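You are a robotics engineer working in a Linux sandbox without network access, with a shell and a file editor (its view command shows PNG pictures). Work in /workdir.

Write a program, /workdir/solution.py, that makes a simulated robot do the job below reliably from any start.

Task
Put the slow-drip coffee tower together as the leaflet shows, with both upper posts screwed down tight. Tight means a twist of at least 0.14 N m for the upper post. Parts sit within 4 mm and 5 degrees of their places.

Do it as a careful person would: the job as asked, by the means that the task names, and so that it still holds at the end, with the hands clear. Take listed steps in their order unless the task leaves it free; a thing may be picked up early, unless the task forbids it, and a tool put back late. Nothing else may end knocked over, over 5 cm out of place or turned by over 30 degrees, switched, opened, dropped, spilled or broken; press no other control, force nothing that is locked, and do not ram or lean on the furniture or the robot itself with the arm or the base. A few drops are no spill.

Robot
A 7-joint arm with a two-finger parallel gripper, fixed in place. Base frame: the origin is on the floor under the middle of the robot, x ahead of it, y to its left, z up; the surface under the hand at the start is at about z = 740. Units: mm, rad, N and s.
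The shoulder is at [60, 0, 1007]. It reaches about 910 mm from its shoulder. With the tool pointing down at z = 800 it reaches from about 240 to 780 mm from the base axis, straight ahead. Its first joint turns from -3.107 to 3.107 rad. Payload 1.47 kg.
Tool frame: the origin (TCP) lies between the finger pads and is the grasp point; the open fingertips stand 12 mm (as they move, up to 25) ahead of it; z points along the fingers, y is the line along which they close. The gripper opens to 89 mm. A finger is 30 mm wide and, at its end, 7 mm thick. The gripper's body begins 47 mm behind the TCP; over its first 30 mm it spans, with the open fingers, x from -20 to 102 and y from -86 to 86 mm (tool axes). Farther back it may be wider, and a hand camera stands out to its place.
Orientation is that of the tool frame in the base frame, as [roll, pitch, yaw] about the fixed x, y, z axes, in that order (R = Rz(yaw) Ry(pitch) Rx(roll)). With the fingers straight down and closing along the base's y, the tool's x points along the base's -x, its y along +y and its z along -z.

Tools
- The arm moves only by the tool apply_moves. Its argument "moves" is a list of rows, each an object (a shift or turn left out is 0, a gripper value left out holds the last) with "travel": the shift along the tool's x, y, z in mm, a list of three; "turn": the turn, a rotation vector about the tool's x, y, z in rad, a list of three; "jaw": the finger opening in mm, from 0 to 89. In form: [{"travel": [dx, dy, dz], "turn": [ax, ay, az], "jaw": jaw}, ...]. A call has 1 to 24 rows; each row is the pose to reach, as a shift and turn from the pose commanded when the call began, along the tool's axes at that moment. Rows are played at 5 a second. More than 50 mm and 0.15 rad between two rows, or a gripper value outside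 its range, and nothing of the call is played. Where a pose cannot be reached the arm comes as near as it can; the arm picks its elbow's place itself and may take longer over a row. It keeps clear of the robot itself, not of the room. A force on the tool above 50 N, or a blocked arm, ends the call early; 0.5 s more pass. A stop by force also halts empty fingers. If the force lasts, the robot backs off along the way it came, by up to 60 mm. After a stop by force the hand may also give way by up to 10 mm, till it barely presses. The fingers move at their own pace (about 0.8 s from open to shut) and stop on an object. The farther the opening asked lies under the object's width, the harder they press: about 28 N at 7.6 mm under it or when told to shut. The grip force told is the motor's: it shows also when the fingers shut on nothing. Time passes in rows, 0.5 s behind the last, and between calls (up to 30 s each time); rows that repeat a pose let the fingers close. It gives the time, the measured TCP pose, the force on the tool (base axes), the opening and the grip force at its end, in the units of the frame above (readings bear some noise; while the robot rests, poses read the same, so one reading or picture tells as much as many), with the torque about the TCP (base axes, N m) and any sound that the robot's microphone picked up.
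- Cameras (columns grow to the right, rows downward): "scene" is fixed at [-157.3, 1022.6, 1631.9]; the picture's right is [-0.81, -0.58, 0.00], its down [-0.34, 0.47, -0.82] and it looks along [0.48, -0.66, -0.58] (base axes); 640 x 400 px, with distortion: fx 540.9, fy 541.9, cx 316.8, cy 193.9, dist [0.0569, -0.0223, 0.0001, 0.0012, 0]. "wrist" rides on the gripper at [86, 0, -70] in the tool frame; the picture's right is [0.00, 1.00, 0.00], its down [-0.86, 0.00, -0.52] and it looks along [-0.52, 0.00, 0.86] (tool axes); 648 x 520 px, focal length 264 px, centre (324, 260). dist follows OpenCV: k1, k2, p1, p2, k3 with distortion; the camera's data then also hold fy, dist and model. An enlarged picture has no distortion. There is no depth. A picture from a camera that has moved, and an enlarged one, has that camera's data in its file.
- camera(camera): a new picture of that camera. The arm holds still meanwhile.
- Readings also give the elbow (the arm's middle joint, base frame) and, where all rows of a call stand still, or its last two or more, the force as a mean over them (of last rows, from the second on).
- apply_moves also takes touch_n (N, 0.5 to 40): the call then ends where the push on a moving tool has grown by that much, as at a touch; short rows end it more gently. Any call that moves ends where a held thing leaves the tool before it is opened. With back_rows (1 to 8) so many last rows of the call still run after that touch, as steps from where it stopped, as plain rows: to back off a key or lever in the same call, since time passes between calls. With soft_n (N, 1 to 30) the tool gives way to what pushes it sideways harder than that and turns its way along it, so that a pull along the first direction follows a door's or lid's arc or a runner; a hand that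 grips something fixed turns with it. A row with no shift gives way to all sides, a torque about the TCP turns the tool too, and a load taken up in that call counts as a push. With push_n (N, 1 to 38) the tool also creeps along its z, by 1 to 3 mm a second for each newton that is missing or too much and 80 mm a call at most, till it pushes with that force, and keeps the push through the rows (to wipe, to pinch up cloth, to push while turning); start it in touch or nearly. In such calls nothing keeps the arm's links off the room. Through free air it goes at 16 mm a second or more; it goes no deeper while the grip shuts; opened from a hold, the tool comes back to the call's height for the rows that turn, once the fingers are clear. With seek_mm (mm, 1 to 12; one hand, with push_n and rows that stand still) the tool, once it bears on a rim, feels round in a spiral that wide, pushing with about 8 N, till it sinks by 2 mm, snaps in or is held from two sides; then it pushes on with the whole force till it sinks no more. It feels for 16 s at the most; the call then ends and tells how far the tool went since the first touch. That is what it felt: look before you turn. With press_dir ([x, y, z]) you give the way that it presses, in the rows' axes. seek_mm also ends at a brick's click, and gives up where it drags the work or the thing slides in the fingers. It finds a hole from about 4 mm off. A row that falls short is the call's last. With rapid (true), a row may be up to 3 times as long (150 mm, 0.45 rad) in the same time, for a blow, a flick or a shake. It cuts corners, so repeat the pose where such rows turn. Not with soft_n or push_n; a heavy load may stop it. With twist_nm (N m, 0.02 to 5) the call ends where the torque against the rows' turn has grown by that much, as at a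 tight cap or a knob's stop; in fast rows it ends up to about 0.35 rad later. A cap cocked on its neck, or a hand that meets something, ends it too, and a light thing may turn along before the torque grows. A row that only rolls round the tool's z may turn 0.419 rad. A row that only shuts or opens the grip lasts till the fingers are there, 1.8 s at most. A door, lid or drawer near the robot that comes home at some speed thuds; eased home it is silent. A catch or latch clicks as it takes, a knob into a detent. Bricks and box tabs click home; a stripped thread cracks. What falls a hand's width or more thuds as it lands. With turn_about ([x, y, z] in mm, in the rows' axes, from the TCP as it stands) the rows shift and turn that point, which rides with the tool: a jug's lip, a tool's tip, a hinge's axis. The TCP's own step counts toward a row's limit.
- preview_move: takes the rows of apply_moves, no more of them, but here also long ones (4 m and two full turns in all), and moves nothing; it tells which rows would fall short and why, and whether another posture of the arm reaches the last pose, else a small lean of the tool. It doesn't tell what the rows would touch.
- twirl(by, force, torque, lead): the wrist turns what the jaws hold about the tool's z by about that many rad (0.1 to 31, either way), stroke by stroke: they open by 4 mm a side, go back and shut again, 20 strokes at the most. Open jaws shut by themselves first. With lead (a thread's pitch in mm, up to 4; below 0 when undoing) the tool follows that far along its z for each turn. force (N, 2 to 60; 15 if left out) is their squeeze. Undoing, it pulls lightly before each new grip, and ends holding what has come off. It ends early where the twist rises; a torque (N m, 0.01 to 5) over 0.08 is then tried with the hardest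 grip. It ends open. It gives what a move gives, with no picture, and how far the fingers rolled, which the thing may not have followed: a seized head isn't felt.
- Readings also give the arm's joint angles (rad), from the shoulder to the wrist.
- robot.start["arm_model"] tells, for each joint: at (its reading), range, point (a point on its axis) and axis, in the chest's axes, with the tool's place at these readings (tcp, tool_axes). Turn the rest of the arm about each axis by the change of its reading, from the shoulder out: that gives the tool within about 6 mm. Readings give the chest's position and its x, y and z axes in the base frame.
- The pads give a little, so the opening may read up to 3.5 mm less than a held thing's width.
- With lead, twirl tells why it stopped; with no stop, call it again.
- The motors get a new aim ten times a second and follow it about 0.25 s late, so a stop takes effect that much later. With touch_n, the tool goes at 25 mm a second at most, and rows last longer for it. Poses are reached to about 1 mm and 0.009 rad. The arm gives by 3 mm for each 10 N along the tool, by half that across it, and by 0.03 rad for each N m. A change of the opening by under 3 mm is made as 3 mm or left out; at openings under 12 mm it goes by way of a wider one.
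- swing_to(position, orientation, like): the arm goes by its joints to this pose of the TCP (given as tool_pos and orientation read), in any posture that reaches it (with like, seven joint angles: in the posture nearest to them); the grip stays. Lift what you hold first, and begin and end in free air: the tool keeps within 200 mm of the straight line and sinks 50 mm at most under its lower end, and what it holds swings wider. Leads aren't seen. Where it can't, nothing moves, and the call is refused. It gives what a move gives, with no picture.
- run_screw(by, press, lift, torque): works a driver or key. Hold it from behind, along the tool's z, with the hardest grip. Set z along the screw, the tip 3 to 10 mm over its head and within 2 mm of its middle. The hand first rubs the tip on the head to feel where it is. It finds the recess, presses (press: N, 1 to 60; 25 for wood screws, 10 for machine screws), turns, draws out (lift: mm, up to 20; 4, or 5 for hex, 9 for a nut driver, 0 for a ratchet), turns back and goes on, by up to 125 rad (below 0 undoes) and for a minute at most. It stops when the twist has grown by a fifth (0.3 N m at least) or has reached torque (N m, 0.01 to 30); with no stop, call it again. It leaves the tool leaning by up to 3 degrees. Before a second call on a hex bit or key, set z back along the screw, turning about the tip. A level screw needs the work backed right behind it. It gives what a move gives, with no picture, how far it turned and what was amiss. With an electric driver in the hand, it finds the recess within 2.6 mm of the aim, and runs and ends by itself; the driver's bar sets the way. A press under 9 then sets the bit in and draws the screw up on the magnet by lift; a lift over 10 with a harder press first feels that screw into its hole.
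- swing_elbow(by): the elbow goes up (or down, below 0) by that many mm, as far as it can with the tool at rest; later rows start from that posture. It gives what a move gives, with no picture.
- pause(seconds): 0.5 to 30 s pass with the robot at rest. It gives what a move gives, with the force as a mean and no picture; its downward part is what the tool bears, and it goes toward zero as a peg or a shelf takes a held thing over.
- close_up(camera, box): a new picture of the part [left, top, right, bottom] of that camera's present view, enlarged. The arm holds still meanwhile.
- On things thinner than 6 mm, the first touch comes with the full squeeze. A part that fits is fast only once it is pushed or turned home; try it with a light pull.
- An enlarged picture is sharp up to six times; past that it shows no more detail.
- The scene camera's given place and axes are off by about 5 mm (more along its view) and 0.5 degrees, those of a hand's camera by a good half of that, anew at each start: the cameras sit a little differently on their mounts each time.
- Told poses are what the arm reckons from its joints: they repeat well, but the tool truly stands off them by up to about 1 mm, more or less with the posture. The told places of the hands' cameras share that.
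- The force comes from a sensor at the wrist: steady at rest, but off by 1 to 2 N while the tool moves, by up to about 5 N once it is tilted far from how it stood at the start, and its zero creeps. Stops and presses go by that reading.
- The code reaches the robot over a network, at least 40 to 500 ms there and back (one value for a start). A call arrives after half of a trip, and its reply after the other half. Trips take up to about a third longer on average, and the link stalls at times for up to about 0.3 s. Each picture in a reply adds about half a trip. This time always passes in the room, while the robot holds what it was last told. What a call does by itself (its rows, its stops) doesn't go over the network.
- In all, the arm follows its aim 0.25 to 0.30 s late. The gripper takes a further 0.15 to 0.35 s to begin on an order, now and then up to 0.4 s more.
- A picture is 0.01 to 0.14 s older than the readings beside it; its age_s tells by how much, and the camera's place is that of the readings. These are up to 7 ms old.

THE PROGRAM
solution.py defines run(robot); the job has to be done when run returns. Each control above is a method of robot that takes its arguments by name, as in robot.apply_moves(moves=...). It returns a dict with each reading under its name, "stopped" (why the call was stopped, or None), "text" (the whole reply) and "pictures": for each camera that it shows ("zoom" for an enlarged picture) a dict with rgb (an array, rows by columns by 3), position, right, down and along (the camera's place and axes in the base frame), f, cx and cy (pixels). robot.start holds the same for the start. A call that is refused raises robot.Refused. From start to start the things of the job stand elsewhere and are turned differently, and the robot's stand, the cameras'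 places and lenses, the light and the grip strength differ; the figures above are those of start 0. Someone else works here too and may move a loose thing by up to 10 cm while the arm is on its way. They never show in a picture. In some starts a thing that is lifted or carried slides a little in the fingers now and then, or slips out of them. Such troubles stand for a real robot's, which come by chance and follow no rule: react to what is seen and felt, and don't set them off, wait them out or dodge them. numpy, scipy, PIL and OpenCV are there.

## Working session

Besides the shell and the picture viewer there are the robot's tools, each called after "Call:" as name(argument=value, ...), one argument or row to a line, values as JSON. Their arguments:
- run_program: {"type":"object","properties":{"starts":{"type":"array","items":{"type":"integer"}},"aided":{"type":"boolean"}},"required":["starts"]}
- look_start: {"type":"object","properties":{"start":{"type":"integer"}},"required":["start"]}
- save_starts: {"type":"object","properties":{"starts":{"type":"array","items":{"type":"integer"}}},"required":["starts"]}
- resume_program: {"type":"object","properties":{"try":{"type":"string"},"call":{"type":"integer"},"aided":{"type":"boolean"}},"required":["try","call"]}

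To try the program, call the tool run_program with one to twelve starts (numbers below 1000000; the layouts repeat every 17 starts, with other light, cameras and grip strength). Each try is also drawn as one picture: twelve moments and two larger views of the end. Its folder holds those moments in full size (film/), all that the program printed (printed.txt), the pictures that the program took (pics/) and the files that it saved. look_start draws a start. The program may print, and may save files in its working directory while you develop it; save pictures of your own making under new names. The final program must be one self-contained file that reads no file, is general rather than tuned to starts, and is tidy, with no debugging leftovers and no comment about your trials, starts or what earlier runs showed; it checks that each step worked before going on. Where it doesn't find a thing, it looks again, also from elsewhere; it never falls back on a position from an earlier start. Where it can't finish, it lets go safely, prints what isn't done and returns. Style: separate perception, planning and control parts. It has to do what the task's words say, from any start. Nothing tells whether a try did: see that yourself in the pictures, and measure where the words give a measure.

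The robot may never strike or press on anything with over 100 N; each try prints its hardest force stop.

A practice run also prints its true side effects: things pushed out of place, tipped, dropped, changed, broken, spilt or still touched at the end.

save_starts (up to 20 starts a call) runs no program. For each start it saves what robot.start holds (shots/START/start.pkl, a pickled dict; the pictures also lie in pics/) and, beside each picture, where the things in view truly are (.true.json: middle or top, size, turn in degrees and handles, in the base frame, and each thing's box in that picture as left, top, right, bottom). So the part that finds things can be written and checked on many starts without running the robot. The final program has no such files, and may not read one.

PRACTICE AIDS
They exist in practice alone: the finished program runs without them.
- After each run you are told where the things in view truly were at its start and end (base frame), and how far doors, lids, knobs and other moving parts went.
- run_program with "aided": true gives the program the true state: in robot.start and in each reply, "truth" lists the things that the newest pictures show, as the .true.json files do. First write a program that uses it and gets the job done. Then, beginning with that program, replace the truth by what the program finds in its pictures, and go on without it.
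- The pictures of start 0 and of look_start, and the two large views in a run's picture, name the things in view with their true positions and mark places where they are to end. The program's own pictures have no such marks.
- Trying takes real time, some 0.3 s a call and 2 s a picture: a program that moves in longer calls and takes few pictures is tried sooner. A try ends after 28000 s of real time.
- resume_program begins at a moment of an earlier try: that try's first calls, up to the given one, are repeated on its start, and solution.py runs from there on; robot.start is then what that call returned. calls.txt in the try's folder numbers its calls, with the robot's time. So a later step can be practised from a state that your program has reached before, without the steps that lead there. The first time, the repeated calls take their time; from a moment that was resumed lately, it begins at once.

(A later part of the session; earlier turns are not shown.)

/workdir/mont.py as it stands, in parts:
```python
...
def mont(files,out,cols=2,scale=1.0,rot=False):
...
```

View /workdir/tmp/a.png

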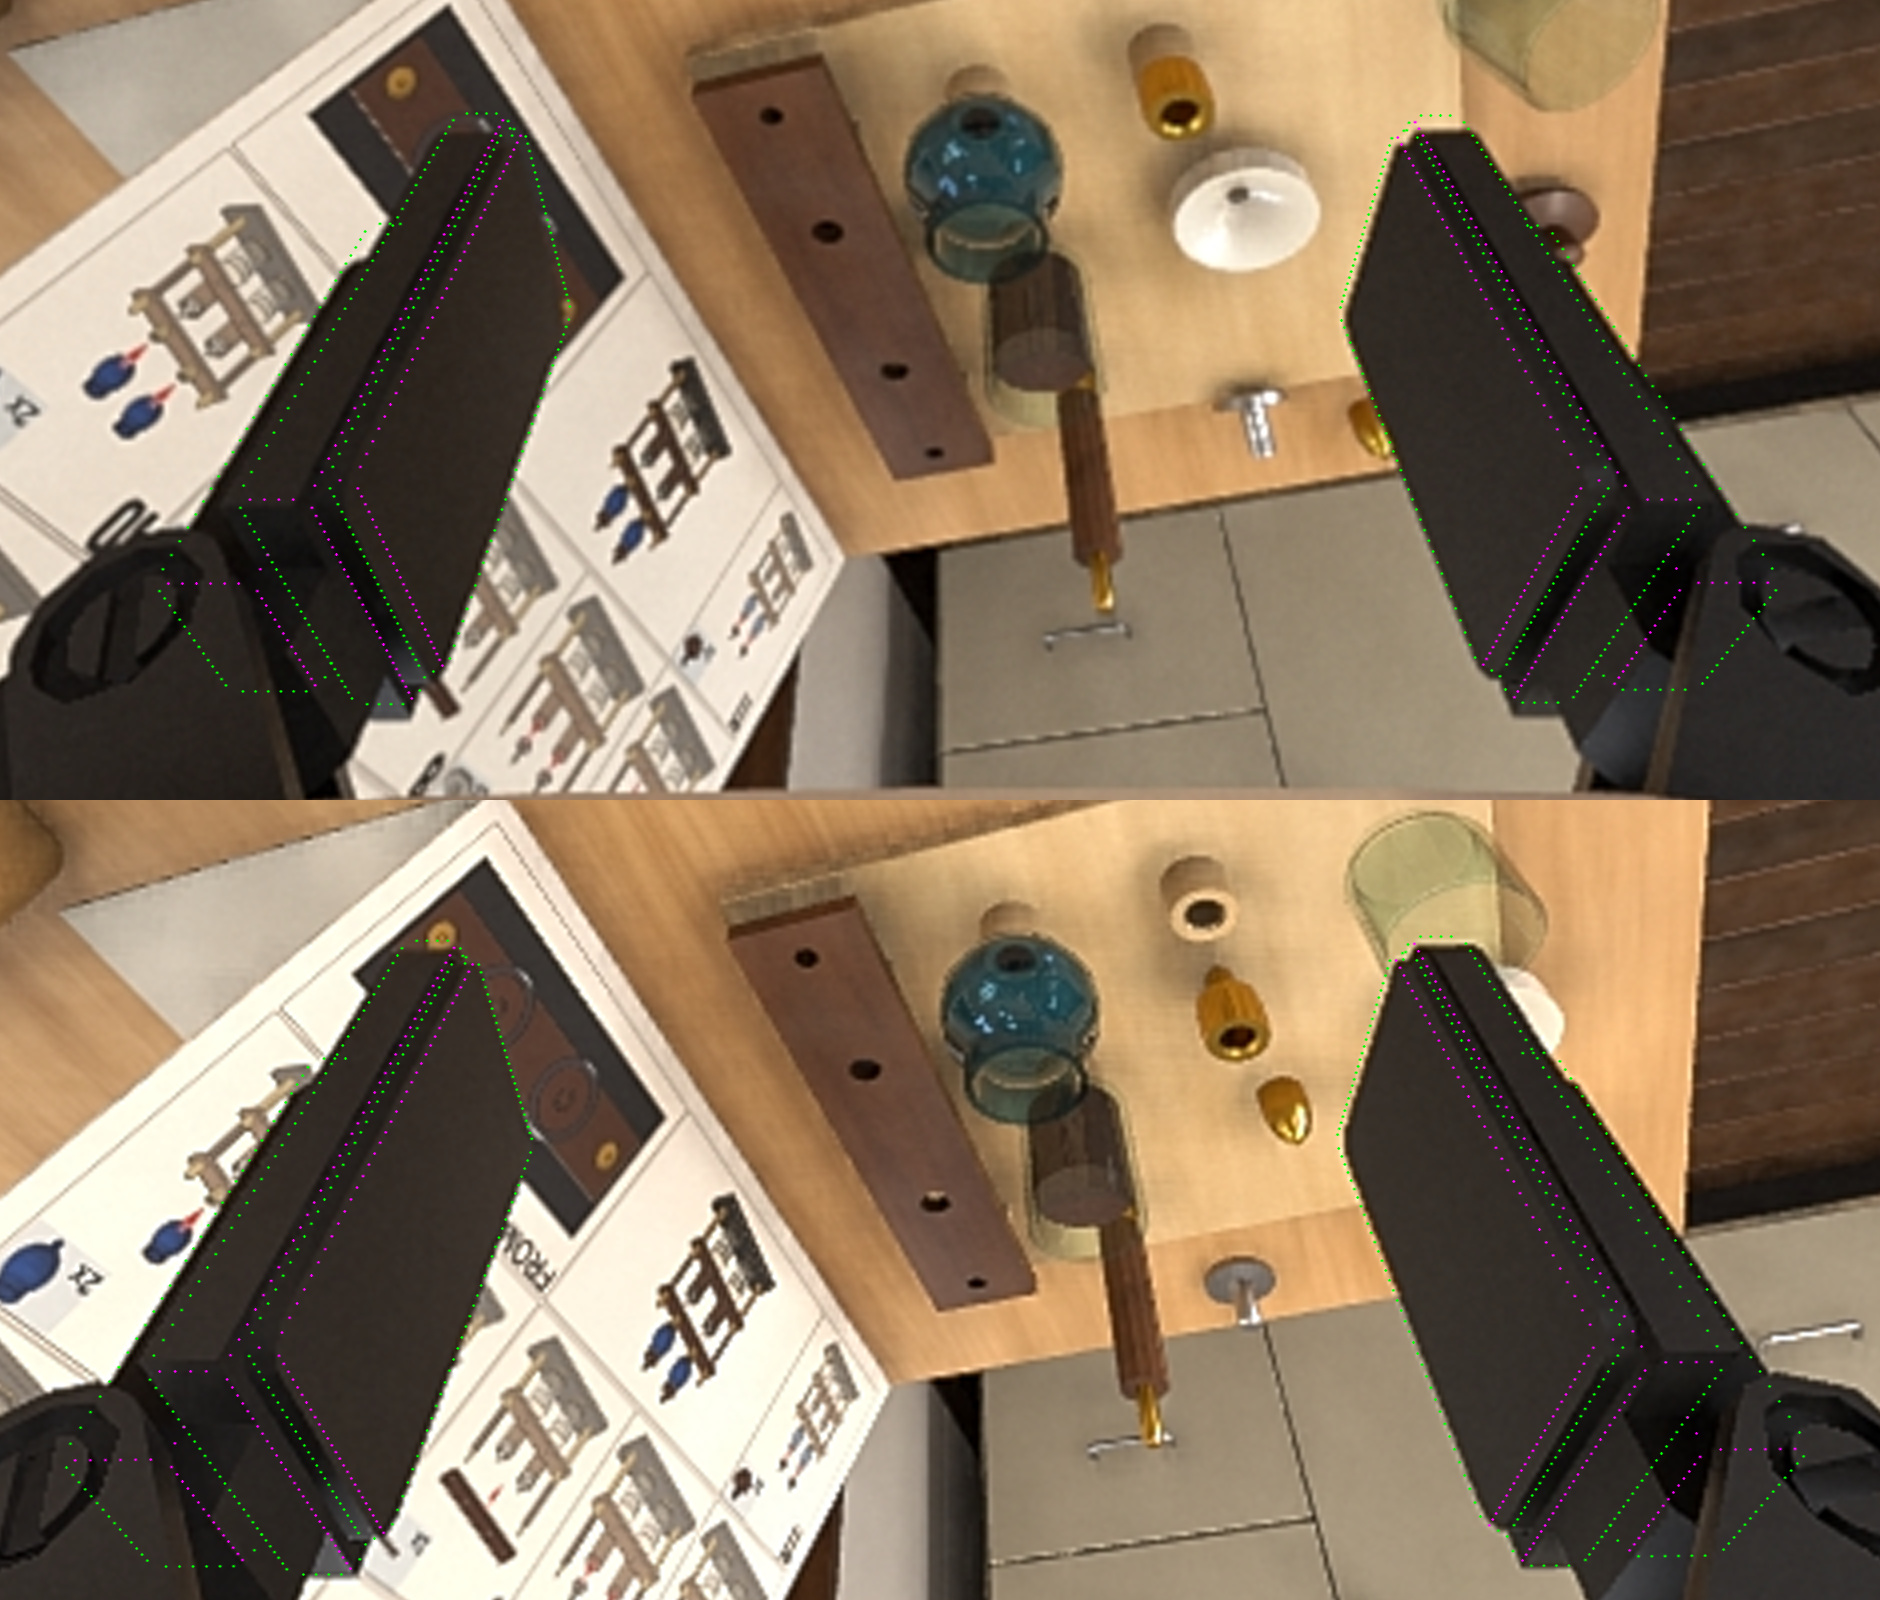

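```bash
cd /workdir && ls && cat src/1_geometry.py
```

```text
data
devlib.py
exp.py
fitdev.py
geo
mont.py
pics
runs
shots
solution.py
src
start0
t_cal.py
t_fing.py
t_geo.py
tmp
"""Assembles the slow-drip coffee tower.

Sections: geometry, the kit, perception, planning, control, the job.
Units are mm, rad and N. A pose is a 4 x 4 matrix, in the base frame unless said otherwise.
"""
from dataclasses import dataclass, field
from itertools import product

import cv2
import numpy as np
from scipy import ndimage
from scipy.spatial.transform import Rotation

# ======================================================================================
# Geometry
# ======================================================================================

X, Y, UP = np.eye(3)


def unit(v):
    return v / (np.linalg.norm(v, axis=-1, keepdims=True) + 1e-12)


def rotation(vector):
    return cv2.Rodrigues(np.asarray(vector, float))[0]


def turn_of(matrix):
    return Rotation.from_matrix(matrix[:3, :3]).as_rotvec()


def pose(position=(0, 0, 0), axes=np.eye(3)):
    result = np.eye(4)
    result[:3, :3], result[:3, 3] = axes, position
    return result


def inverse(frame):
    return pose(-frame[:3, 3] @ frame[:3, :3], frame[:3, :3].T)


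def turned(vector):
    return pose(axes=rotation(vector))


def shifted(frame, by):
    return pose(frame[:3, 3] + by, frame[:3, :3])


def apply(frame, points):
    return points @ frame[:3, :3].T + frame[:3, 3]


def angle_between(a, b):
    return float(np.arccos(np.clip(unit(a) @ unit(b), -1, 1)))


def axes_along(axis):
    """The smallest rotation that takes z to the given axis."""
    hinge = np.cross(UP, axis)
    return rotation((unit(hinge) if hinge.any() else X) * angle_between(UP, axis))


def level(angle):
    return np.array([np.cos(angle), np.sin(angle), 0.0])


def heading(vector):
    return float(np.arctan2(vector[1], vector[0]))


def spread(low, high, step):
    """Evenly spaced values from low to high, both included, at most a step apart."""
    return np.linspace(low, high, int(np.ceil((high - low) / step)) + 1)


def lattice(*values):
    return np.stack(np.meshgrid(*values, indexing="ij"), -1).reshape(-1, len(values))


def circle(radius, z, step):
    """Points on a circle round the z axis, with the direction outward and the tangent at each."""
    angles = np.linspace(0, 2 * np.pi, max(10, int(2 * np.pi * radius / step)), endpoint=False)
    outward = np.c_[np.cos(angles), np.sin(angles), 0 * angles]
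    return radius * outward + z * UP, outward, np.cross(UP, outward)


class Lathe:
    """A turned solid, given by its (radius, height) profile, which runs anticlockwise."""

    CELL, MARGIN, CREASE = 0.25, 12.0, np.radians(35)

    def __init__(self, profile, at=(0, 0, 0), clear=False):
        self.profile, self.at, self.clear = np.array(profile, float), np.array(at, float), clear
        self.ahead = np.roll(self.profile, -1, 0)
        self.normals = unit(self.ahead - self.profile)[:, ::-1] * [1, -1]
        self.low = np.array([0, self.profile[:, 1].min() - self.MARGIN])
        self.high = self.profile.max(0) + self.MARGIN
        cells = lattice(*(np.arange(a, b + self.CELL, self.CELL) for a, b in zip(self.low, self.high)))
        distance, inside = np.full(len(cells), np.inf), np.zeros(len(cells), bool)
        for a, b in zip(self.profile, self.ahead):
            if a[0] or b[0]:
                t = np.clip((cells - a) @ (b - a) / ((b - a) @ (b - a)), 0, 1)
                distance = np.minimum(distance, np.linalg.norm(cells - a - t[:, None] * (b - a), axis=1))
                if a[1] != b[1]:
                    t = (cells[:, 1] + 1e-6 - a[1]) / (b[1] - a[1])
                    inside ^= (t >= 0) & (t < 1) & (cells[:, 0] < a[0] + t * (b[0] - a[0]))
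        self.table = np.where(inside, -distance, distance).reshape(len(np.unique(cells[:, 0])), -1)

    def distance(self, points):
        """Signed distance from the surface."""
        local = points - self.at
        radius, z = np.hypot(local[..., 0], local[..., 1]), local[..., 2]
        near_radius, near_z = np.minimum(radius, self.high[0]), np.clip(z, self.low[1], self.high[1])
        cell = (near_radius / self.CELL + 0.5).astype(int), ((near_z - self.low[1]) / self.CELL + 0.5).astype(int)
        return self.table[cell] + 0.8 * np.hypot(radius - near_radius, z - near_z)

    def surface(self, step):
        rings = [a + t * (b - a) for a, b in zip(self.profile, self.ahead) if a[0] or b[0]
                 for t in spread(0, 1, step / np.linalg.norm(b - a))[:-1]]
        return np.vstack([circle(radius, z, step)[0] for radius, z in rings]) + self.at

    def edges(self, eye, step):
        """Contours and creases as seen from the eye: points, tangents, and whether each is a contour."""
        eye = eye - self.at
        found = []
        for (radius, z), (next_radius, next_z), before, after in zip(
                self.profile, self.ahead, np.roll(self.normals, 1, 0), self.normals):
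            if radius == 0:
                continue
            points, outward, tangents = circle(radius, z, step)
            sight = np.c_[outward @ eye - radius, np.full(len(points), eye[2] - z)]
            contour = (sight @ before) * (sight @ after) < 0
            keep = contour | (before @ after < np.cos(self.CREASE))
            found.append((points[keep], tangents[keep], contour[keep]))
            if abs(after[0]) < 1e-6:
                continue
            cosine = (radius - after[1] * (eye[2] - z) / after[0]) / (np.hypot(*eye[:2]) + 1e-9)
            for side in (-1, 1) if abs(cosine) < 1 else ():
                out = level(heading(eye) + side * np.arccos(cosine))
                start, run = radius * out + z * UP, (next_radius - radius) * out + (next_z - z) * UP
                count = int(np.ceil(np.linalg.norm(np.cross(run, unit(eye - start))) / step))
                t = (np.arange(count)[:, None] + 0.5) / max(count, 1)
                found.append((start + t * run, np.tile(unit(run), (count, 1)), np.ones(count, bool)))
        points, tangents, contour = map(np.concatenate, zip(*found))
        return points + self.at, tangents, contour


class Block:
    """A box between two corners; its top face may show round holes, given as (x, y, radius)."""

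    clear = False

    def __init__(self, low, high, holes=()):
        self.low, self.high, self.holes = np.array(low, float), np.array(high, float), holes

    def distance(self, points):
        beyond = np.maximum(self.low - points, points - self.high)
        return np.linalg.norm(np.maximum(beyond, 0), axis=-1) + np.minimum(beyond.max(-1), 0)

    def surface(self, step):
        points = lattice(*(spread(a, b, step) for a, b in zip(self.low, self.high)))
        return points[((points == self.low) | (points == self.high)).any(1)]

    def edges(self, eye, step):
        found = []
        facing = eye < self.low, eye > self.high
        for along, first, second in product(range(3), range(2), range(2)):
            i, j = (along + 1) % 3, (along + 2) % 3
            if facing[first][i] or facing[second][j]:
                values = spread(self.low[along], self.high[along], 2 * step)[1:-1]
                points = np.zeros((len(values), 3))
                points[:, along] = values
                points[:, i], points[:, j] = (self.low, self.high)[first][i], (self.low, self.high)[second][j]
                contour = np.full(len(values), facing[first][i] != facing[second][j])
                found.append((points, np.tile(np.eye(3)[along], (len(values), 1)), contour))
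        for x, y, radius in self.holes:
            points, _, tangents = circle(radius, self.high[2], step / 2)
            found.append((points + [x, y, 0], tangents, np.ones(len(points), bool)))
        return tuple(map(np.concatenate, zip(*found)))


class Shape:
    """A rigid union of solids."""

    def __init__(self, *solids, step=3.0):
        self.solids = solids
        self.points = np.vstack([solid.surface(step) for solid in solids])
        self.middle = (self.points.min(0) + self.points.max(0)) / 2
        self.radius = np.linalg.norm(self.points - self.middle, axis=1).max()

    def distance(self, points):
        return np.min([solid.distance(points) for solid in self.solids], 0)

    def hides(self, points, eye, glass_too=False):
        """Which points have one of the solids between them and the eye."""
        rays = unit(eye - points)
        nearest = np.maximum(((self.middle - points) * rays).sum(1) - self.radius, 0)
        steps = np.r_[0.8, 1.6, np.arange(2.8, min(2 * self.radius, 130), 2.5)]
        samples = points[:, None] + (nearest[:, None] + steps)[..., None] * rays[:, None]
        hidden = np.zeros(len(points), bool)
        for solid in self.solids:
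            if glass_too or not solid.clear:
                hidden |= solid.distance(samples).min(1) < -0.25
        return hidden

    def edges(self, eye, step):
        """The edges that show from the eye: points, tangents, and how plainly each should show."""
        points, tangents, contour = map(np.concatenate, zip(*(s.edges(eye, step) for s in self.solids)))
        weights = np.where(contour, 1.0, 0.5) * ~self.hides(points, eye)
        if any(solid.clear for solid in self.solids):
            weights *= np.where(self.hides(points, eye, glass_too=True), 0.4, 1.0)
        keep = weights > 0
        return points[keep], tangents[keep], weights[keep]
```

```bash
cd /workdir && cat devlib.py exp.py fitdev.py t_cal.py t_fing.py
```

```text
import numpy as np, time, json
from scipy.spatial.transform import Rotation as Rot
np.set_printoptions(precision=2,suppress=True,linewidth=160)
def rot(v): return Rot.from_rotvec(v).as_matrix()
def rvec(R): return Rot.from_matrix(R).as_rotvec()
def unit(v): v=np.asarray(v,float); return v/np.linalg.norm(v)
def down(yaw):
    """tool pointing down, camera side at heading yaw+pi"""
    return rot([0,0,yaw])@np.diag([-1.,1,-1])
class Kin:
    def __init__(s,start):
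        m=start['arm_model']; C=np.array(start['chest axes']).T; c=np.array(start['chest position'])
        s.at=np.array(m['at']); s.rng=np.array(m['range'])
        s.pt=np.array(m['point'])@C.T+c; s.ax=np.array([unit(a) for a in np.array(m['axis'])@C.T])
        s.tcp=np.array(start['tool_pos']); s.R=Rot.from_euler('xyz',start['orientation']).as_matrix()
    def fk(s,q):
        R=np.eye(3); t=np.zeros(3); P=[];A=[]
        for i in range(7):
            P.append(R@s.pt[i]+t); A.append(R@s.ax[i])
            Ri=rot(s.ax[i]*(q[i]-s.at[i])); t=t+R@(s.pt[i]-Ri@s.pt[i]); R=R@Ri
        return R@s.tcp+t,R@s.R,np.array(P),np.array(A)
    def ik(s,p,R,q0=None):
        if q0 is None:
            q0=np.array([np.arctan2(p[1],p[0]-60),0.2,0,1.3,0,1.1,0])
            _,R0,_,_=s.fk(q0); d=R0.T@R; q0[6]=np.arctan2(d[1,0]-d[0,1],d[0,0]+d[1,1])
        q=np.array(q0,float)
        for it in range(100):
            pp,RR,P,A=s.fk(q)
            e=np.r_[(p-pp)/300,rvec(R@RR.T)]
            if np.linalg.norm(e)<1e-4: return q
            J=np.r_[np.cross(A,pp-P).T/300,A.T]
            dq=J.T@np.linalg.solve(J@J.T+1e-3*np.eye(6),e)
            q=np.clip(q+dq*min(1,0.3/np.abs(dq).max()),s.rng[:,0]+.03,s.rng[:,1]-.03)
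        return None
class Arm:
    def __init__(s,robot):
        s.r=robot; s.kin=Kin(robot.start) if 'arm_model' in robot.start else None; s.note(robot.start); s.jaw=89
    def note(s,r):
        s.last=r; s.p=np.array(r['tool_pos']); s.R=Rot.from_euler('xyz',r['orientation']).as_matrix(); s.q=np.array(r['joint angles'])
        if r['stopped']: print('  STOP',r['stopped'])
        return r
    def swing(s,p,R,like=None):
        q=s.kin.ik(np.array(p,float),R) if like is None else like
        kw={} if q is None else dict(like=[float(x) for x in q])
        for k in (kw,{}):
            try: return s.note(s.r.swing_to(position=[float(x) for x in p],orientation=[float(x) for x in Rot.from_matrix(R).as_euler('xyz')],**k))
            except s.r.Refused as e: print('refused',e,k)
        return s.move(p,R)
    def move(s,p,R=None,jaw=None,step=45,**kw):
        R=s.R if R is None else R
        while True:
            d=s.R.T@(np.array(p)-s.p); w=rvec(s.R.T@R)
            n=int(max(1,np.ceil(np.linalg.norm(d)/step),np.ceil(np.linalg.norm(w)/.14)))
            rows=[dict(travel=list(d*i/n),turn=list(w*i/n),**({} if jaw is None else {'jaw':jaw})) for i in range(1,min(n,24)+1)]
            r=s.note(s.r.apply_moves(moves=rows,**kw))
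            if n<=24 or r['stopped']: return r
    def grip(s,jaw):
        return s.note(s.r.apply_moves(moves=[dict(jaw=jaw)]))
def proj(c,P):
    d=np.atleast_2d(P)-c['position']; z=d@c['along']
    return np.c_[c['cx']+c['f']*(d@c['right'])/z,c['cy']+c['f']*(d@c['down'])/z]
def zoom(robot,name,cam,P,rad):
    u,v=proj(cam,np.array(P,float))[0]; z=(np.array(P)-cam['position'])@cam['along']; h=cam['f']*rad/z
    H,W=cam['rgb'].shape[:2]; w=h*W/H
    return robot.close_up(camera=name,box=[float(max(0,u-w)),float(max(0,v-h)),float(min(W,u+w)),float(min(H,v+h))])['pictures']['zoom']
import pickle
MOUNT=np.array([85.65,0,-70.35])
def run(robot):
    a=Arm(robot); V=[]
    def shot(tag,P=None,rad=None):
        c=robot.camera(camera='wrist')['pictures']['wrist']; c0=c
        c.update(p=a.p,R=a.R,opening=a.last['opening'],q=a.q); V.append((tag+'_full',c))
        if P is not None:
            c=zoom(robot,'wrist',c,P,rad); c.update(p=a.p,R=a.R,opening=a.last['opening'],q=a.q); V.append((tag,c))
    def campose(C,head,lean):
        R=down(head+np.pi)@rot([0,lean,0]); return np.array(C)-R@MOUNT,R
    T=robot.start['truth']
    for k,h in enumerate(np.radians([-15,25,65])):
        p,R=campose([60+520*np.cos(h),520*np.sin(h),1200],h,0.25)
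        if k==0:
            q=np.array([h,0,0,1.5,0,1.2,0]); a.swing(p,R,a.kin.ik(p,R,q))
        else: a.move(p,R)
        shot(f'wide{k}')
    base=[t for t in T if t['name']=='tower base'][0]; B=np.array(base['centre']); B[2]=770
    sh=[t for t in T if t['name']=='tower shelf'][0]; th=np.radians(sh['yaw']+90); e=np.array([np.cos(th),np.sin(th),0]); n=np.array([-e[1],e[0],0])
    L=np.array(sh['centre'])-130*e+15*n; Rr=np.array([t['centre'] for t in T if (np.array(t['centre'])-B)@n<0]).mean(0); Rr+=e*((L-Rr)@e)
    for side,c in (('L',L),('R',Rr)):
        c[2]=760
        for k,(de,dn,lean) in enumerate([(0,-90,0.25),(0,90,0.25),(-110,0,0.55)]):
            p,R=campose(c+de*e+dn*n+[0,0,370],th,lean); a.move(p,R); shot(f'{side}{k}',c,200)
    hb=np.arctan2(B[1],B[0]-60)
    for k,y in enumerate((-2.2,-0.75,0.75,2.2)):
        a.move(B+[0,0,220],down(hb+np.pi+y)); shot(f'cal{k}',B,135)
    for k,(y,lean,d) in enumerate(((1.2,-0.35,190),(0,0.5,190),(-1.2,-0.35,190))):
        R=down(hb+np.pi+y)@rot([0,lean,0]); a.move(B-R[:,2]*d+[0,0,20],R); shot(f'cal{k+4}',B,135)
    pickle.dump((V,T,{k:v for k,v in robot.start.items() if k!='pictures'}),open('views.pkl','wb'))
exec(open('/workdir/src/1_geometry.py').read())
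import pickle, json
np.set_printoptions(precision=2,suppress=True,linewidth=170)
class View:
    def __init__(s,pic,mount=np.eye(4)):
        s.rgb=pic['rgb']; s.f=pic['f']; s.c=np.array([pic['cx'],pic['cy']])
        u,_,vt=np.linalg.svd(np.c_[pic['right'],pic['down'],pic['along']])
        s.told=pose(pic['position'],u@vt); s.set(mount)
        l=np.log(cv2.GaussianBlur(s.rgb.astype(np.float32),(0,0),0.9)+20)
        s.tones=np.dstack([l[...,1],1.5*(l[...,0]-l[...,1]),l[...,2]-l[...,1]])
    def set(s,mount): s.pose=s.told@mount; s.eye=s.pose[:3,3]
    def project(s,P):
        l=(P-s.eye)@s.pose[:3,:3]; return s.c-0.5+s.f*l[...,:2]/l[...,2:], l[...,2]
def sample(img,uv):
    return cv2.remap(img,uv[...,0].astype(np.float32),uv[...,1].astype(np.float32),cv2.INTER_LINEAR,borderMode=cv2.BORDER_REPLICATE)
def measure(view,shape,T,reach,step):
    P,t,w=shape.edges(apply(inverse(T),view.eye),step)
    P=apply(T,P); t=t@T[:3,:3].T
    uv,z=view.project(P); g=unit(np.cross(t,P-view.eye))
    tan=unit(view.project(P+0.1*t)[0]-uv); n=tan[:,::-1]*[1,-1]
    k=((view.project(P+0.1*g)[0]-uv)*n).sum(1)/0.1; n=n*np.sign(k)[:,None]; k=np.abs(k)
    H,W=view.rgb.shape[:2]; ok=(uv>4).all(1)&(uv<[W-5,H-5]).all(1)
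    P,g,uv,n,tan,k,w=[a[ok] for a in (P,g,uv,n,tan,k,w)]
    sc=np.median(k); R=max(reach*sc,2.0); s=np.arange(-np.ceil(R)-2,np.ceil(R)+2.01,0.5)
    pts=uv[:,None]+s[None,:,None]*n[:,None]
    prof=sum(sample(view.tones,pts+a*tan[:,None]) for a in (-2,0,2))/3
    m=np.linalg.norm(prof[:,4:]-prof[:,:-4],axis=2); s=s[2:-2]
    peak=(m[:,1:-1]>=m[:,2:])&(m[:,1:-1]>m[:,:-2]); q=m[:,1:-1]**2/(m[:,1:-1]**2+0.05**2)
    val=peak*q*m[:,1:-1]**0.25*np.exp(-2*(s[1:-1]/R)**2); i=val.argmax(1); r=np.arange(len(i))
    a,b,c=m[r,i],m[r,i+1],m[r,i+2]; d=s[i+1]+0.25*np.clip((a-c)/np.minimum(a-2*b+c,-1e-9),-1,1)
    return P,g,d/k,w*q[r,i]*(val[r,i]>0),w,k
def overlay(view,items,scale=1):
    im=cv2.resize(view.rgb[...,::-1],None,fx=scale,fy=scale,interpolation=cv2.INTER_CUBIC)
    for shape,T in items:
        P,t,w=shape.edges(apply(inverse(T),view.eye),max(0.5,4/scale*np.linalg.norm(T[:3,3]-view.eye)/view.f)); uv,_=view.project(apply(T,P))
        for (u,v),ww in zip((uv+0.5)*scale-0.5,w): cv2.circle(im,(int(u*16),int(v*16)),12,(0,255,0) if ww>.9 else (255,0,255),-1,cv2.LINE_AA,4)
    return im
from fitdev import *
from mont import mont
def base_shape(h=14,px=108,ph=88,pr=10,rx=45,rr=25,rt=2.5,rz=0,lx=130,ly=50):
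    post=[(0,h),(pr,h),(pr,ph),(4,ph),(4,103.5),(2.7,106),(0,106)]
    a=np.radians(np.arange(0,360,30)); ring=np.c_[rr+rt*np.cos(a),h+rz+rt*np.sin(a)]
    return Shape(Block((-lx,-ly,0),(lx,ly,h)),*[Lathe(post,(s*px,0,0)) for s in (-1,1)],*[Lathe(ring,(s*rx,0,0)) for s in (-1,1)])
def calibrate(views,shape,T,M=np.eye(4),reaches=(8,5,3,2,1.5,1,1)):
    x=np.zeros(6)
    for reach in reaches:
        Js=[];ds=[];ws=[]
        for v in views:
            v.set(M); P,g,d,w,_,k=measure(v,shape,T,reach,3); A=v.pose[:3,:3]
            Js.append(np.c_[g,np.cross(P-T[:3,3],g)[:,2],-g@A,-np.cross(P-v.eye,g)@A]); ds.append(d); ws.append(w)
        J,d,w=map(np.concatenate,(Js,ds,ws)); e=np.zeros(10)
        for it in range(4):
            ww=w/(1+((d-J@e)/(reach/3))**2)
            e=np.linalg.solve((J.T*ww)@J+1e-3*np.eye(10),(J.T*ww)@d)
        T=pose(T[:3,3]+e[:3],rotation(e[3]*UP)@T[:3,:3]); M=M@pose(e[4:7],rotation(e[7:]))
    for v in views: v.set(M)
    r=d-J@e
    return T,M,np.sqrt((ww*r**2).sum()/ww.sum()),(w*np.exp(-(r/.4)**2)).mean()
if __name__=='__main__':
    V,Tr,S=pickle.load(open('data/v7.pkl','rb')); d=dict(V); b=Tr[0]
    T=pose(b['centre'][:2]+[740],rotation(np.radians(b['yaw'])*UP))
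    views=[View(d[f'cal{k}']) for k in range(7)]; sh=base_shape()
    T,M,rms,sc=calibrate(views,sh,T); print(T[:3,3],b['centre'],M[:3,3],np.degrees(turn_of(M)),rms,sc)
    mont([overlay(views[k],[(sh,T)],1.5) for k in (0,4)],'tmp/a.png',2)
from t_cal import *
G=dict(h=11,px=108,ph=86,pr=9,rx=45,rr=25.5,rt=2.5,rz=4,lx=129.8,ly=49.8)
a=np.arcsin(0.5172); MOUNT=pose([85.65,0,-70.35],np.c_[[0,1,0],[-np.cos(a),0,-np.sin(a)],[-np.sin(a),0,np.cos(a)]])
def finger_shape(w=88.7,tip=12,hx=15,t0=0,t1=7,pad=1.2,bx=8,bt=8.3):
    B=[]
    for s in (-1,1):
        for (x,y0,y1,z0,z1) in ((hx-1,t0,2,-38,-pad),(hx,2,t1,-40,0),(bx,t1,14,-42,-bt)):
            ys=sorted((s*(w/2+y0),s*(w/2+y1))); B.append(Block((-x,ys[0],tip+z0),(x,ys[1],tip+z1)))
    return Shape(*B)
if __name__=='__main__':
    ims=[]
    for s in (7,2):
        V,Tr,S=pickle.load(open(f'data/v{s}.pkl','rb')); d=dict(V); b=Tr[0]
        T=pose(b['centre'][:2]+[740],rotation(np.radians(b['yaw'])*UP))
        views=[View(d[f'cal{k}']) for k in range(7)]+[View(d['wide1_full'])]
        T,M,rms,sc=calibrate(views,base_shape(**G),T); print(T[:3,3],M[:3,3],np.degrees(turn_of(M)),rms,sc)
        v=View(d['cal0_full'],M); tool=v.told@inverse(MOUNT); print(tool[:3,3]-d['cal0_full']['p'])
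        ims.append(overlay(v,[(finger_shape(),tool)],4)[280*4:480*4,90*4:560*4])
    mont(ims,'tmp/a.png',1)
```

View /workdir/start0/pics/000_scene.png

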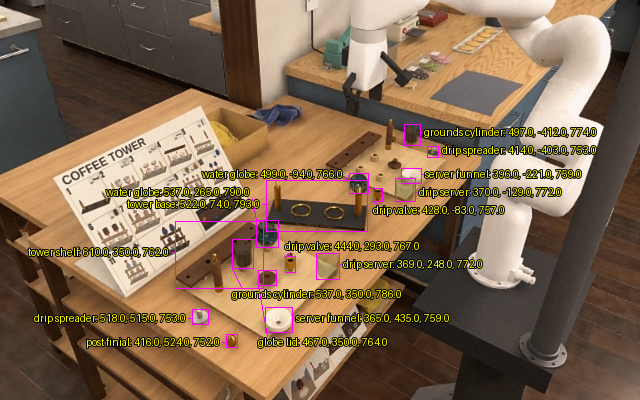

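```bash
cd /workdir && ls tmp pics geo runs | head -150; cat mont.py; python3 -c "
import pickle
V,T,S=pickle.load(open('data/v0.pkl','rb'))
for t in T: print(t)
print(S.keys())
print([ (k,v['rgb'].shape) for k,v in V])
"
```

```text
geo:
cyl_0.json
cyl_0.png
cyl_1.json
cyl_1.png
cyl_hand.json
cyl_hand.png
cyl_handz.json
cyl_handz.png
cyl_pre.json
cyl_pre.png
finial_0.json
finial_0.png
finial_1.json
finial_1.png
finial_hand.json
finial_hand.png
finial_handz.json
finial_handz.png
finial_pre.json
finial_pre.png
funnel_0.json
funnel_0.png
funnel_1.json
funnel_1.png
funnel_hand.json
funnel_hand.png
funnel_handz.json
funnel_handz.png
funnel_pre.json
funnel_pre.png
globe_0.json
globe_0.png
globe_1.json
globe_1.png
globe_hand.json
globe_hand.png
globe_handz.json
globe_handz.png
globe_pre.json
globe_pre.png
hand_0.json
hand_0.png
hand_0_0.json
hand_0_0.png
hand_0_15.json
hand_0_15.png
hand_0_30.json
hand_0_30.png
hand_0_50.json
hand_0_50.png
hand_0_70.json
hand_0_70.png
hand_0_89.json
hand_0_89.png
hand_1.json
hand_1.png
hand_1_0.json
hand_1_0.png
hand_1_15.json
hand_1_15.png
hand_1_30.json
hand_1_30.png
hand_1_50.json
hand_1_50.png
hand_1_70.json
hand_1_70.png
hand_1_89.json
hand_1_89.png
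lid_0.json
lid_0.png
lid_1.json
lid_1.png
lid_hand.json
lid_hand.png
lid_handz.json
lid_handz.png
lid_pre.json
lid_pre.png
post_0.json
post_0.png
post_1.json
post_1.png
post_hand.json
post_hand.png
post_handz.json
post_handz.png
post_pre.json
post_pre.png
server_0.json
server_0.png
server_1.json
server_1.png
server_hand.json
server_hand.png
server_handz.json
server_handz.png
server_pre.json
server_pre.png
spreader_0.json
spreader_0.png
spreader_1.json
spreader_1.png
spreader_hand.json
spreader_hand.png
spreader_handz.json
spreader_handz.png
spreader_pre.json
spreader_pre.png
valve_0.json
valve_0.png
valve_1.json
valve_1.png
valve_hand.json
valve_hand.png
valve_handz.json
valve_handz.png
valve_pre.json
valve_pre.png
wr_0.json
wr_0.png
wr_15.json
wr_15.png
wr_30.json
wr_30.png
wr_50.json
wr_50.png
wr_70.json
wr_70.png
wr_89.json
wr_89.png

pics:

runs:
002_start0
003_start0
004_start0
005_start0
006_start0
007_start0
007_start1
007_start7
008_start10
008_start11
008_start12
008_start13
008_start14
008_start2
008_start3
import sys, cv2, numpy as np
def mont(files,out,cols=2,scale=1.0,rot=False):
    ims=[cv2.imread(f) if isinstance(f,str) else f for f in files]
    if rot: ims=[cv2.rotate(i,cv2.ROTATE_180) for i in ims]
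    ims=[cv2.resize(i,None,fx=scale,fy=scale,interpolation=cv2.INTER_AREA if scale<1 else cv2.INTER_CUBIC) for i in ims]
    h=max(i.shape[0] for i in ims); w=max(i.shape[1] for i in ims)
    rows=(len(ims)+cols-1)//cols
    M=np.zeros((rows*h,cols*w,3),np.uint8)
    for k,i in enumerate(ims):
        M[k//cols*h:k//cols*h+i.shape[0],k%cols*w:k%cols*w+i.shape[1]]=i
    cv2.imwrite(out,M)
if __name__=='__main__':
    mont(sys.argv[4:],sys.argv[1],int(sys.argv[2]),float(sys.argv[3]))
{'name': 'tower base', 'centre': [522.0, 74.0, 793.0], 'size': [260.0, 100.0, 106.0], 'yaw': -152.0, 'tilt': 0, 'foot_top_z': [740.0, 846.0]}
{'name': 'drip server', 'centre': [369.0, 248.0, 772.0], 'size': [54.0, 54.0, 45.0], 'yaw': 34.0, 'tilt': 0, 'foot_top_z': [750.0, 795.0]}
{'name': 'server funnel', 'centre': [365.0, 435.0, 759.0], 'size': [56.0, 56.0, 18.0], 'yaw': -154.0, 'tilt': 0, 'foot_top_z': [750.0, 768.0]}
{'name': 'grounds cylinder', 'centre': [537.0, 350.0, 786.0], 'size': [44.0, 44.0, 68.0], 'yaw': -90.0, 'tilt': 0, 'foot_top_z': [752.0, 820.0]}
{'name': 'drip spreader', 'centre': [518.0, 515.0, 753.0], 'size': [36.0, 36.0, 26.0], 'yaw': -4.0, 'tilt': 0, 'foot_top_z': [740.0, 766.0]}
{'name': 'drip valve', 'centre': [444.0, 293.0, 767.0], 'size': [25.0, 25.0, 34.0], 'yaw': 88.0, 'tilt': 0, 'foot_top_z': [750.0, 784.0]}
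{'name': 'water globe', 'centre': [537.0, 265.0, 790.0], 'size': [56.0, 53.0, 68.0], 'yaw': -90.0, 'tilt': 0, 'foot_top_z': [756.0, 824.0]}
{'name': 'globe lid', 'centre': [467.0, 350.0, 764.0], 'size': [42.0, 42.0, 28.0], 'yaw': -90.0, 'tilt': 0, 'foot_top_z': [750.0, 778.0]}
{'name': 'post finial', 'centre': [416.0, 524.0, 752.0], 'size': [20.0, 20.0, 25.0], 'yaw': 2.0, 'tilt': 0, 'foot_top_z': [740.0, 765.0]}
{'name': 'tower shelf', 'centre': [610.0, 350.0, 762.0], 'size': [250.0, 50.0, 8.0], 'yaw': -90.0, 'tilt': 0, 'foot_top_z': [758.0, 766.0]}
{'name': 'drip server', 'centre': [370.0, -129.0, 772.0], 'size': [54.0, 54.0, 45.0], 'yaw': 178.0, 'tilt': 0, 'foot_top_z': [750.0, 795.0]}
{'name': 'server funnel', 'centre': [396.0, -221.0, 759.0], 'size': [56.0, 56.0, 18.0], 'yaw': 73.0, 'tilt': 0, 'foot_top_z': [750.0, 768.0]}
{'name': 'grounds cylinder', 'centre': [497.0, -412.0, 774.0], 'size': [44.0, 44.0, 68.0], 'yaw': -32.0, 'tilt': 0, 'foot_top_z': [740.0, 808.0]}
{'name': 'drip spreader', 'centre': [414.0, -403.0, 753.0], 'size': [36.0, 36.0, 26.0], 'yaw': -67.0, 'tilt': 0, 'foot_top_z': [740.0, 766.0]}
{'name': 'drip valve', 'centre': [428.0, -83.0, 757.0], 'size': [25.0, 25.0, 34.0], 'yaw': -33.0, 'tilt': 0, 'foot_top_z': [740.0, 774.0]}
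{'name': 'water globe', 'centre': [499.0, -94.0, 766.0], 'size': [56.0, 53.0, 68.0], 'yaw': 63.0, 'tilt': 83, 'foot_top_z': [727.0, 805.0]}
dict_keys(['stopped', 'text', 'time_s', 'tool_pos', 'orientation', 'wrist_force', 'moment', 'opening', 'finger_force', 'joint angles', 'elbow', 'chest position', 'chest axes', 'truth', 'arm_model'])
[('wide0_full', (520, 648, 3)), ('wide1_full', (520, 648, 3)), ('wide2_full', (520, 648, 3)), ('L0_full', (520, 648, 3)), ('L0', (520, 648, 3)), ('L1_full', (520, 648, 3)), ('L1', (520, 648, 3)), ('L2_full', (520, 648, 3)), ('L2', (520, 648, 3)), ('R0_full', (520, 648, 3)), ('R0', (520, 648, 3)), ('R1_full', (520, 648, 3)), ('R1', (520, 648, 3)), ('R2_full', (520, 648, 3)), ('R2', (520, 648, 3)), ('cal0_full', (520, 648, 3)), ('cal0', (520, 648, 3)), ('cal1_full', (520, 648, 3)), ('cal1', (520, 648, 3)), ('cal2_full', (520, 648, 3)), ('cal2', (520, 648, 3)), ('cal3_full', (520, 648, 3)), ('cal3', (520, 648, 3)), ('cal4_full', (520, 648, 3)), ('cal4', (520, 648, 3)), ('cal5_full', (520, 648, 3)), ('cal5', (520, 648, 3)), ('cal6_full', (520, 648, 3)), ('cal6', (520, 648, 3))]
```

```bash
cd /workdir && ls tmp; python3 -c "
import pickle,cv2
from mont import mont
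V,T,S=pickle.load(open('data/v0.pkl','rb')); d=dict(V)
mont([d[k]['rgb'][...,::-1] for k in ('wide0_full','wide1_full','wide2_full','L0','R0','cal0')],'tmp/a.png',3)
"; grep -il leaf tmp/* 2>/dev/null | head
```

```text
L.png
R.png
a.png
b.png
c.png
d.png
s0.png
s1.png
s10.png
s11.png
s12.png
s13.png
s14.png
s15.png
s16.png
s2.png
s3.png
s4.png
s5.png
s6.png
s7.png
s8.png
s9.png
w0.png
w1.png
w10.png
w11.png
w12.png
w13.png
w14.png
w15.png
w16.png
w2.png
w3.png
w4.png
w5.png
w6.png
w7.png
w8.png
w9.png
```

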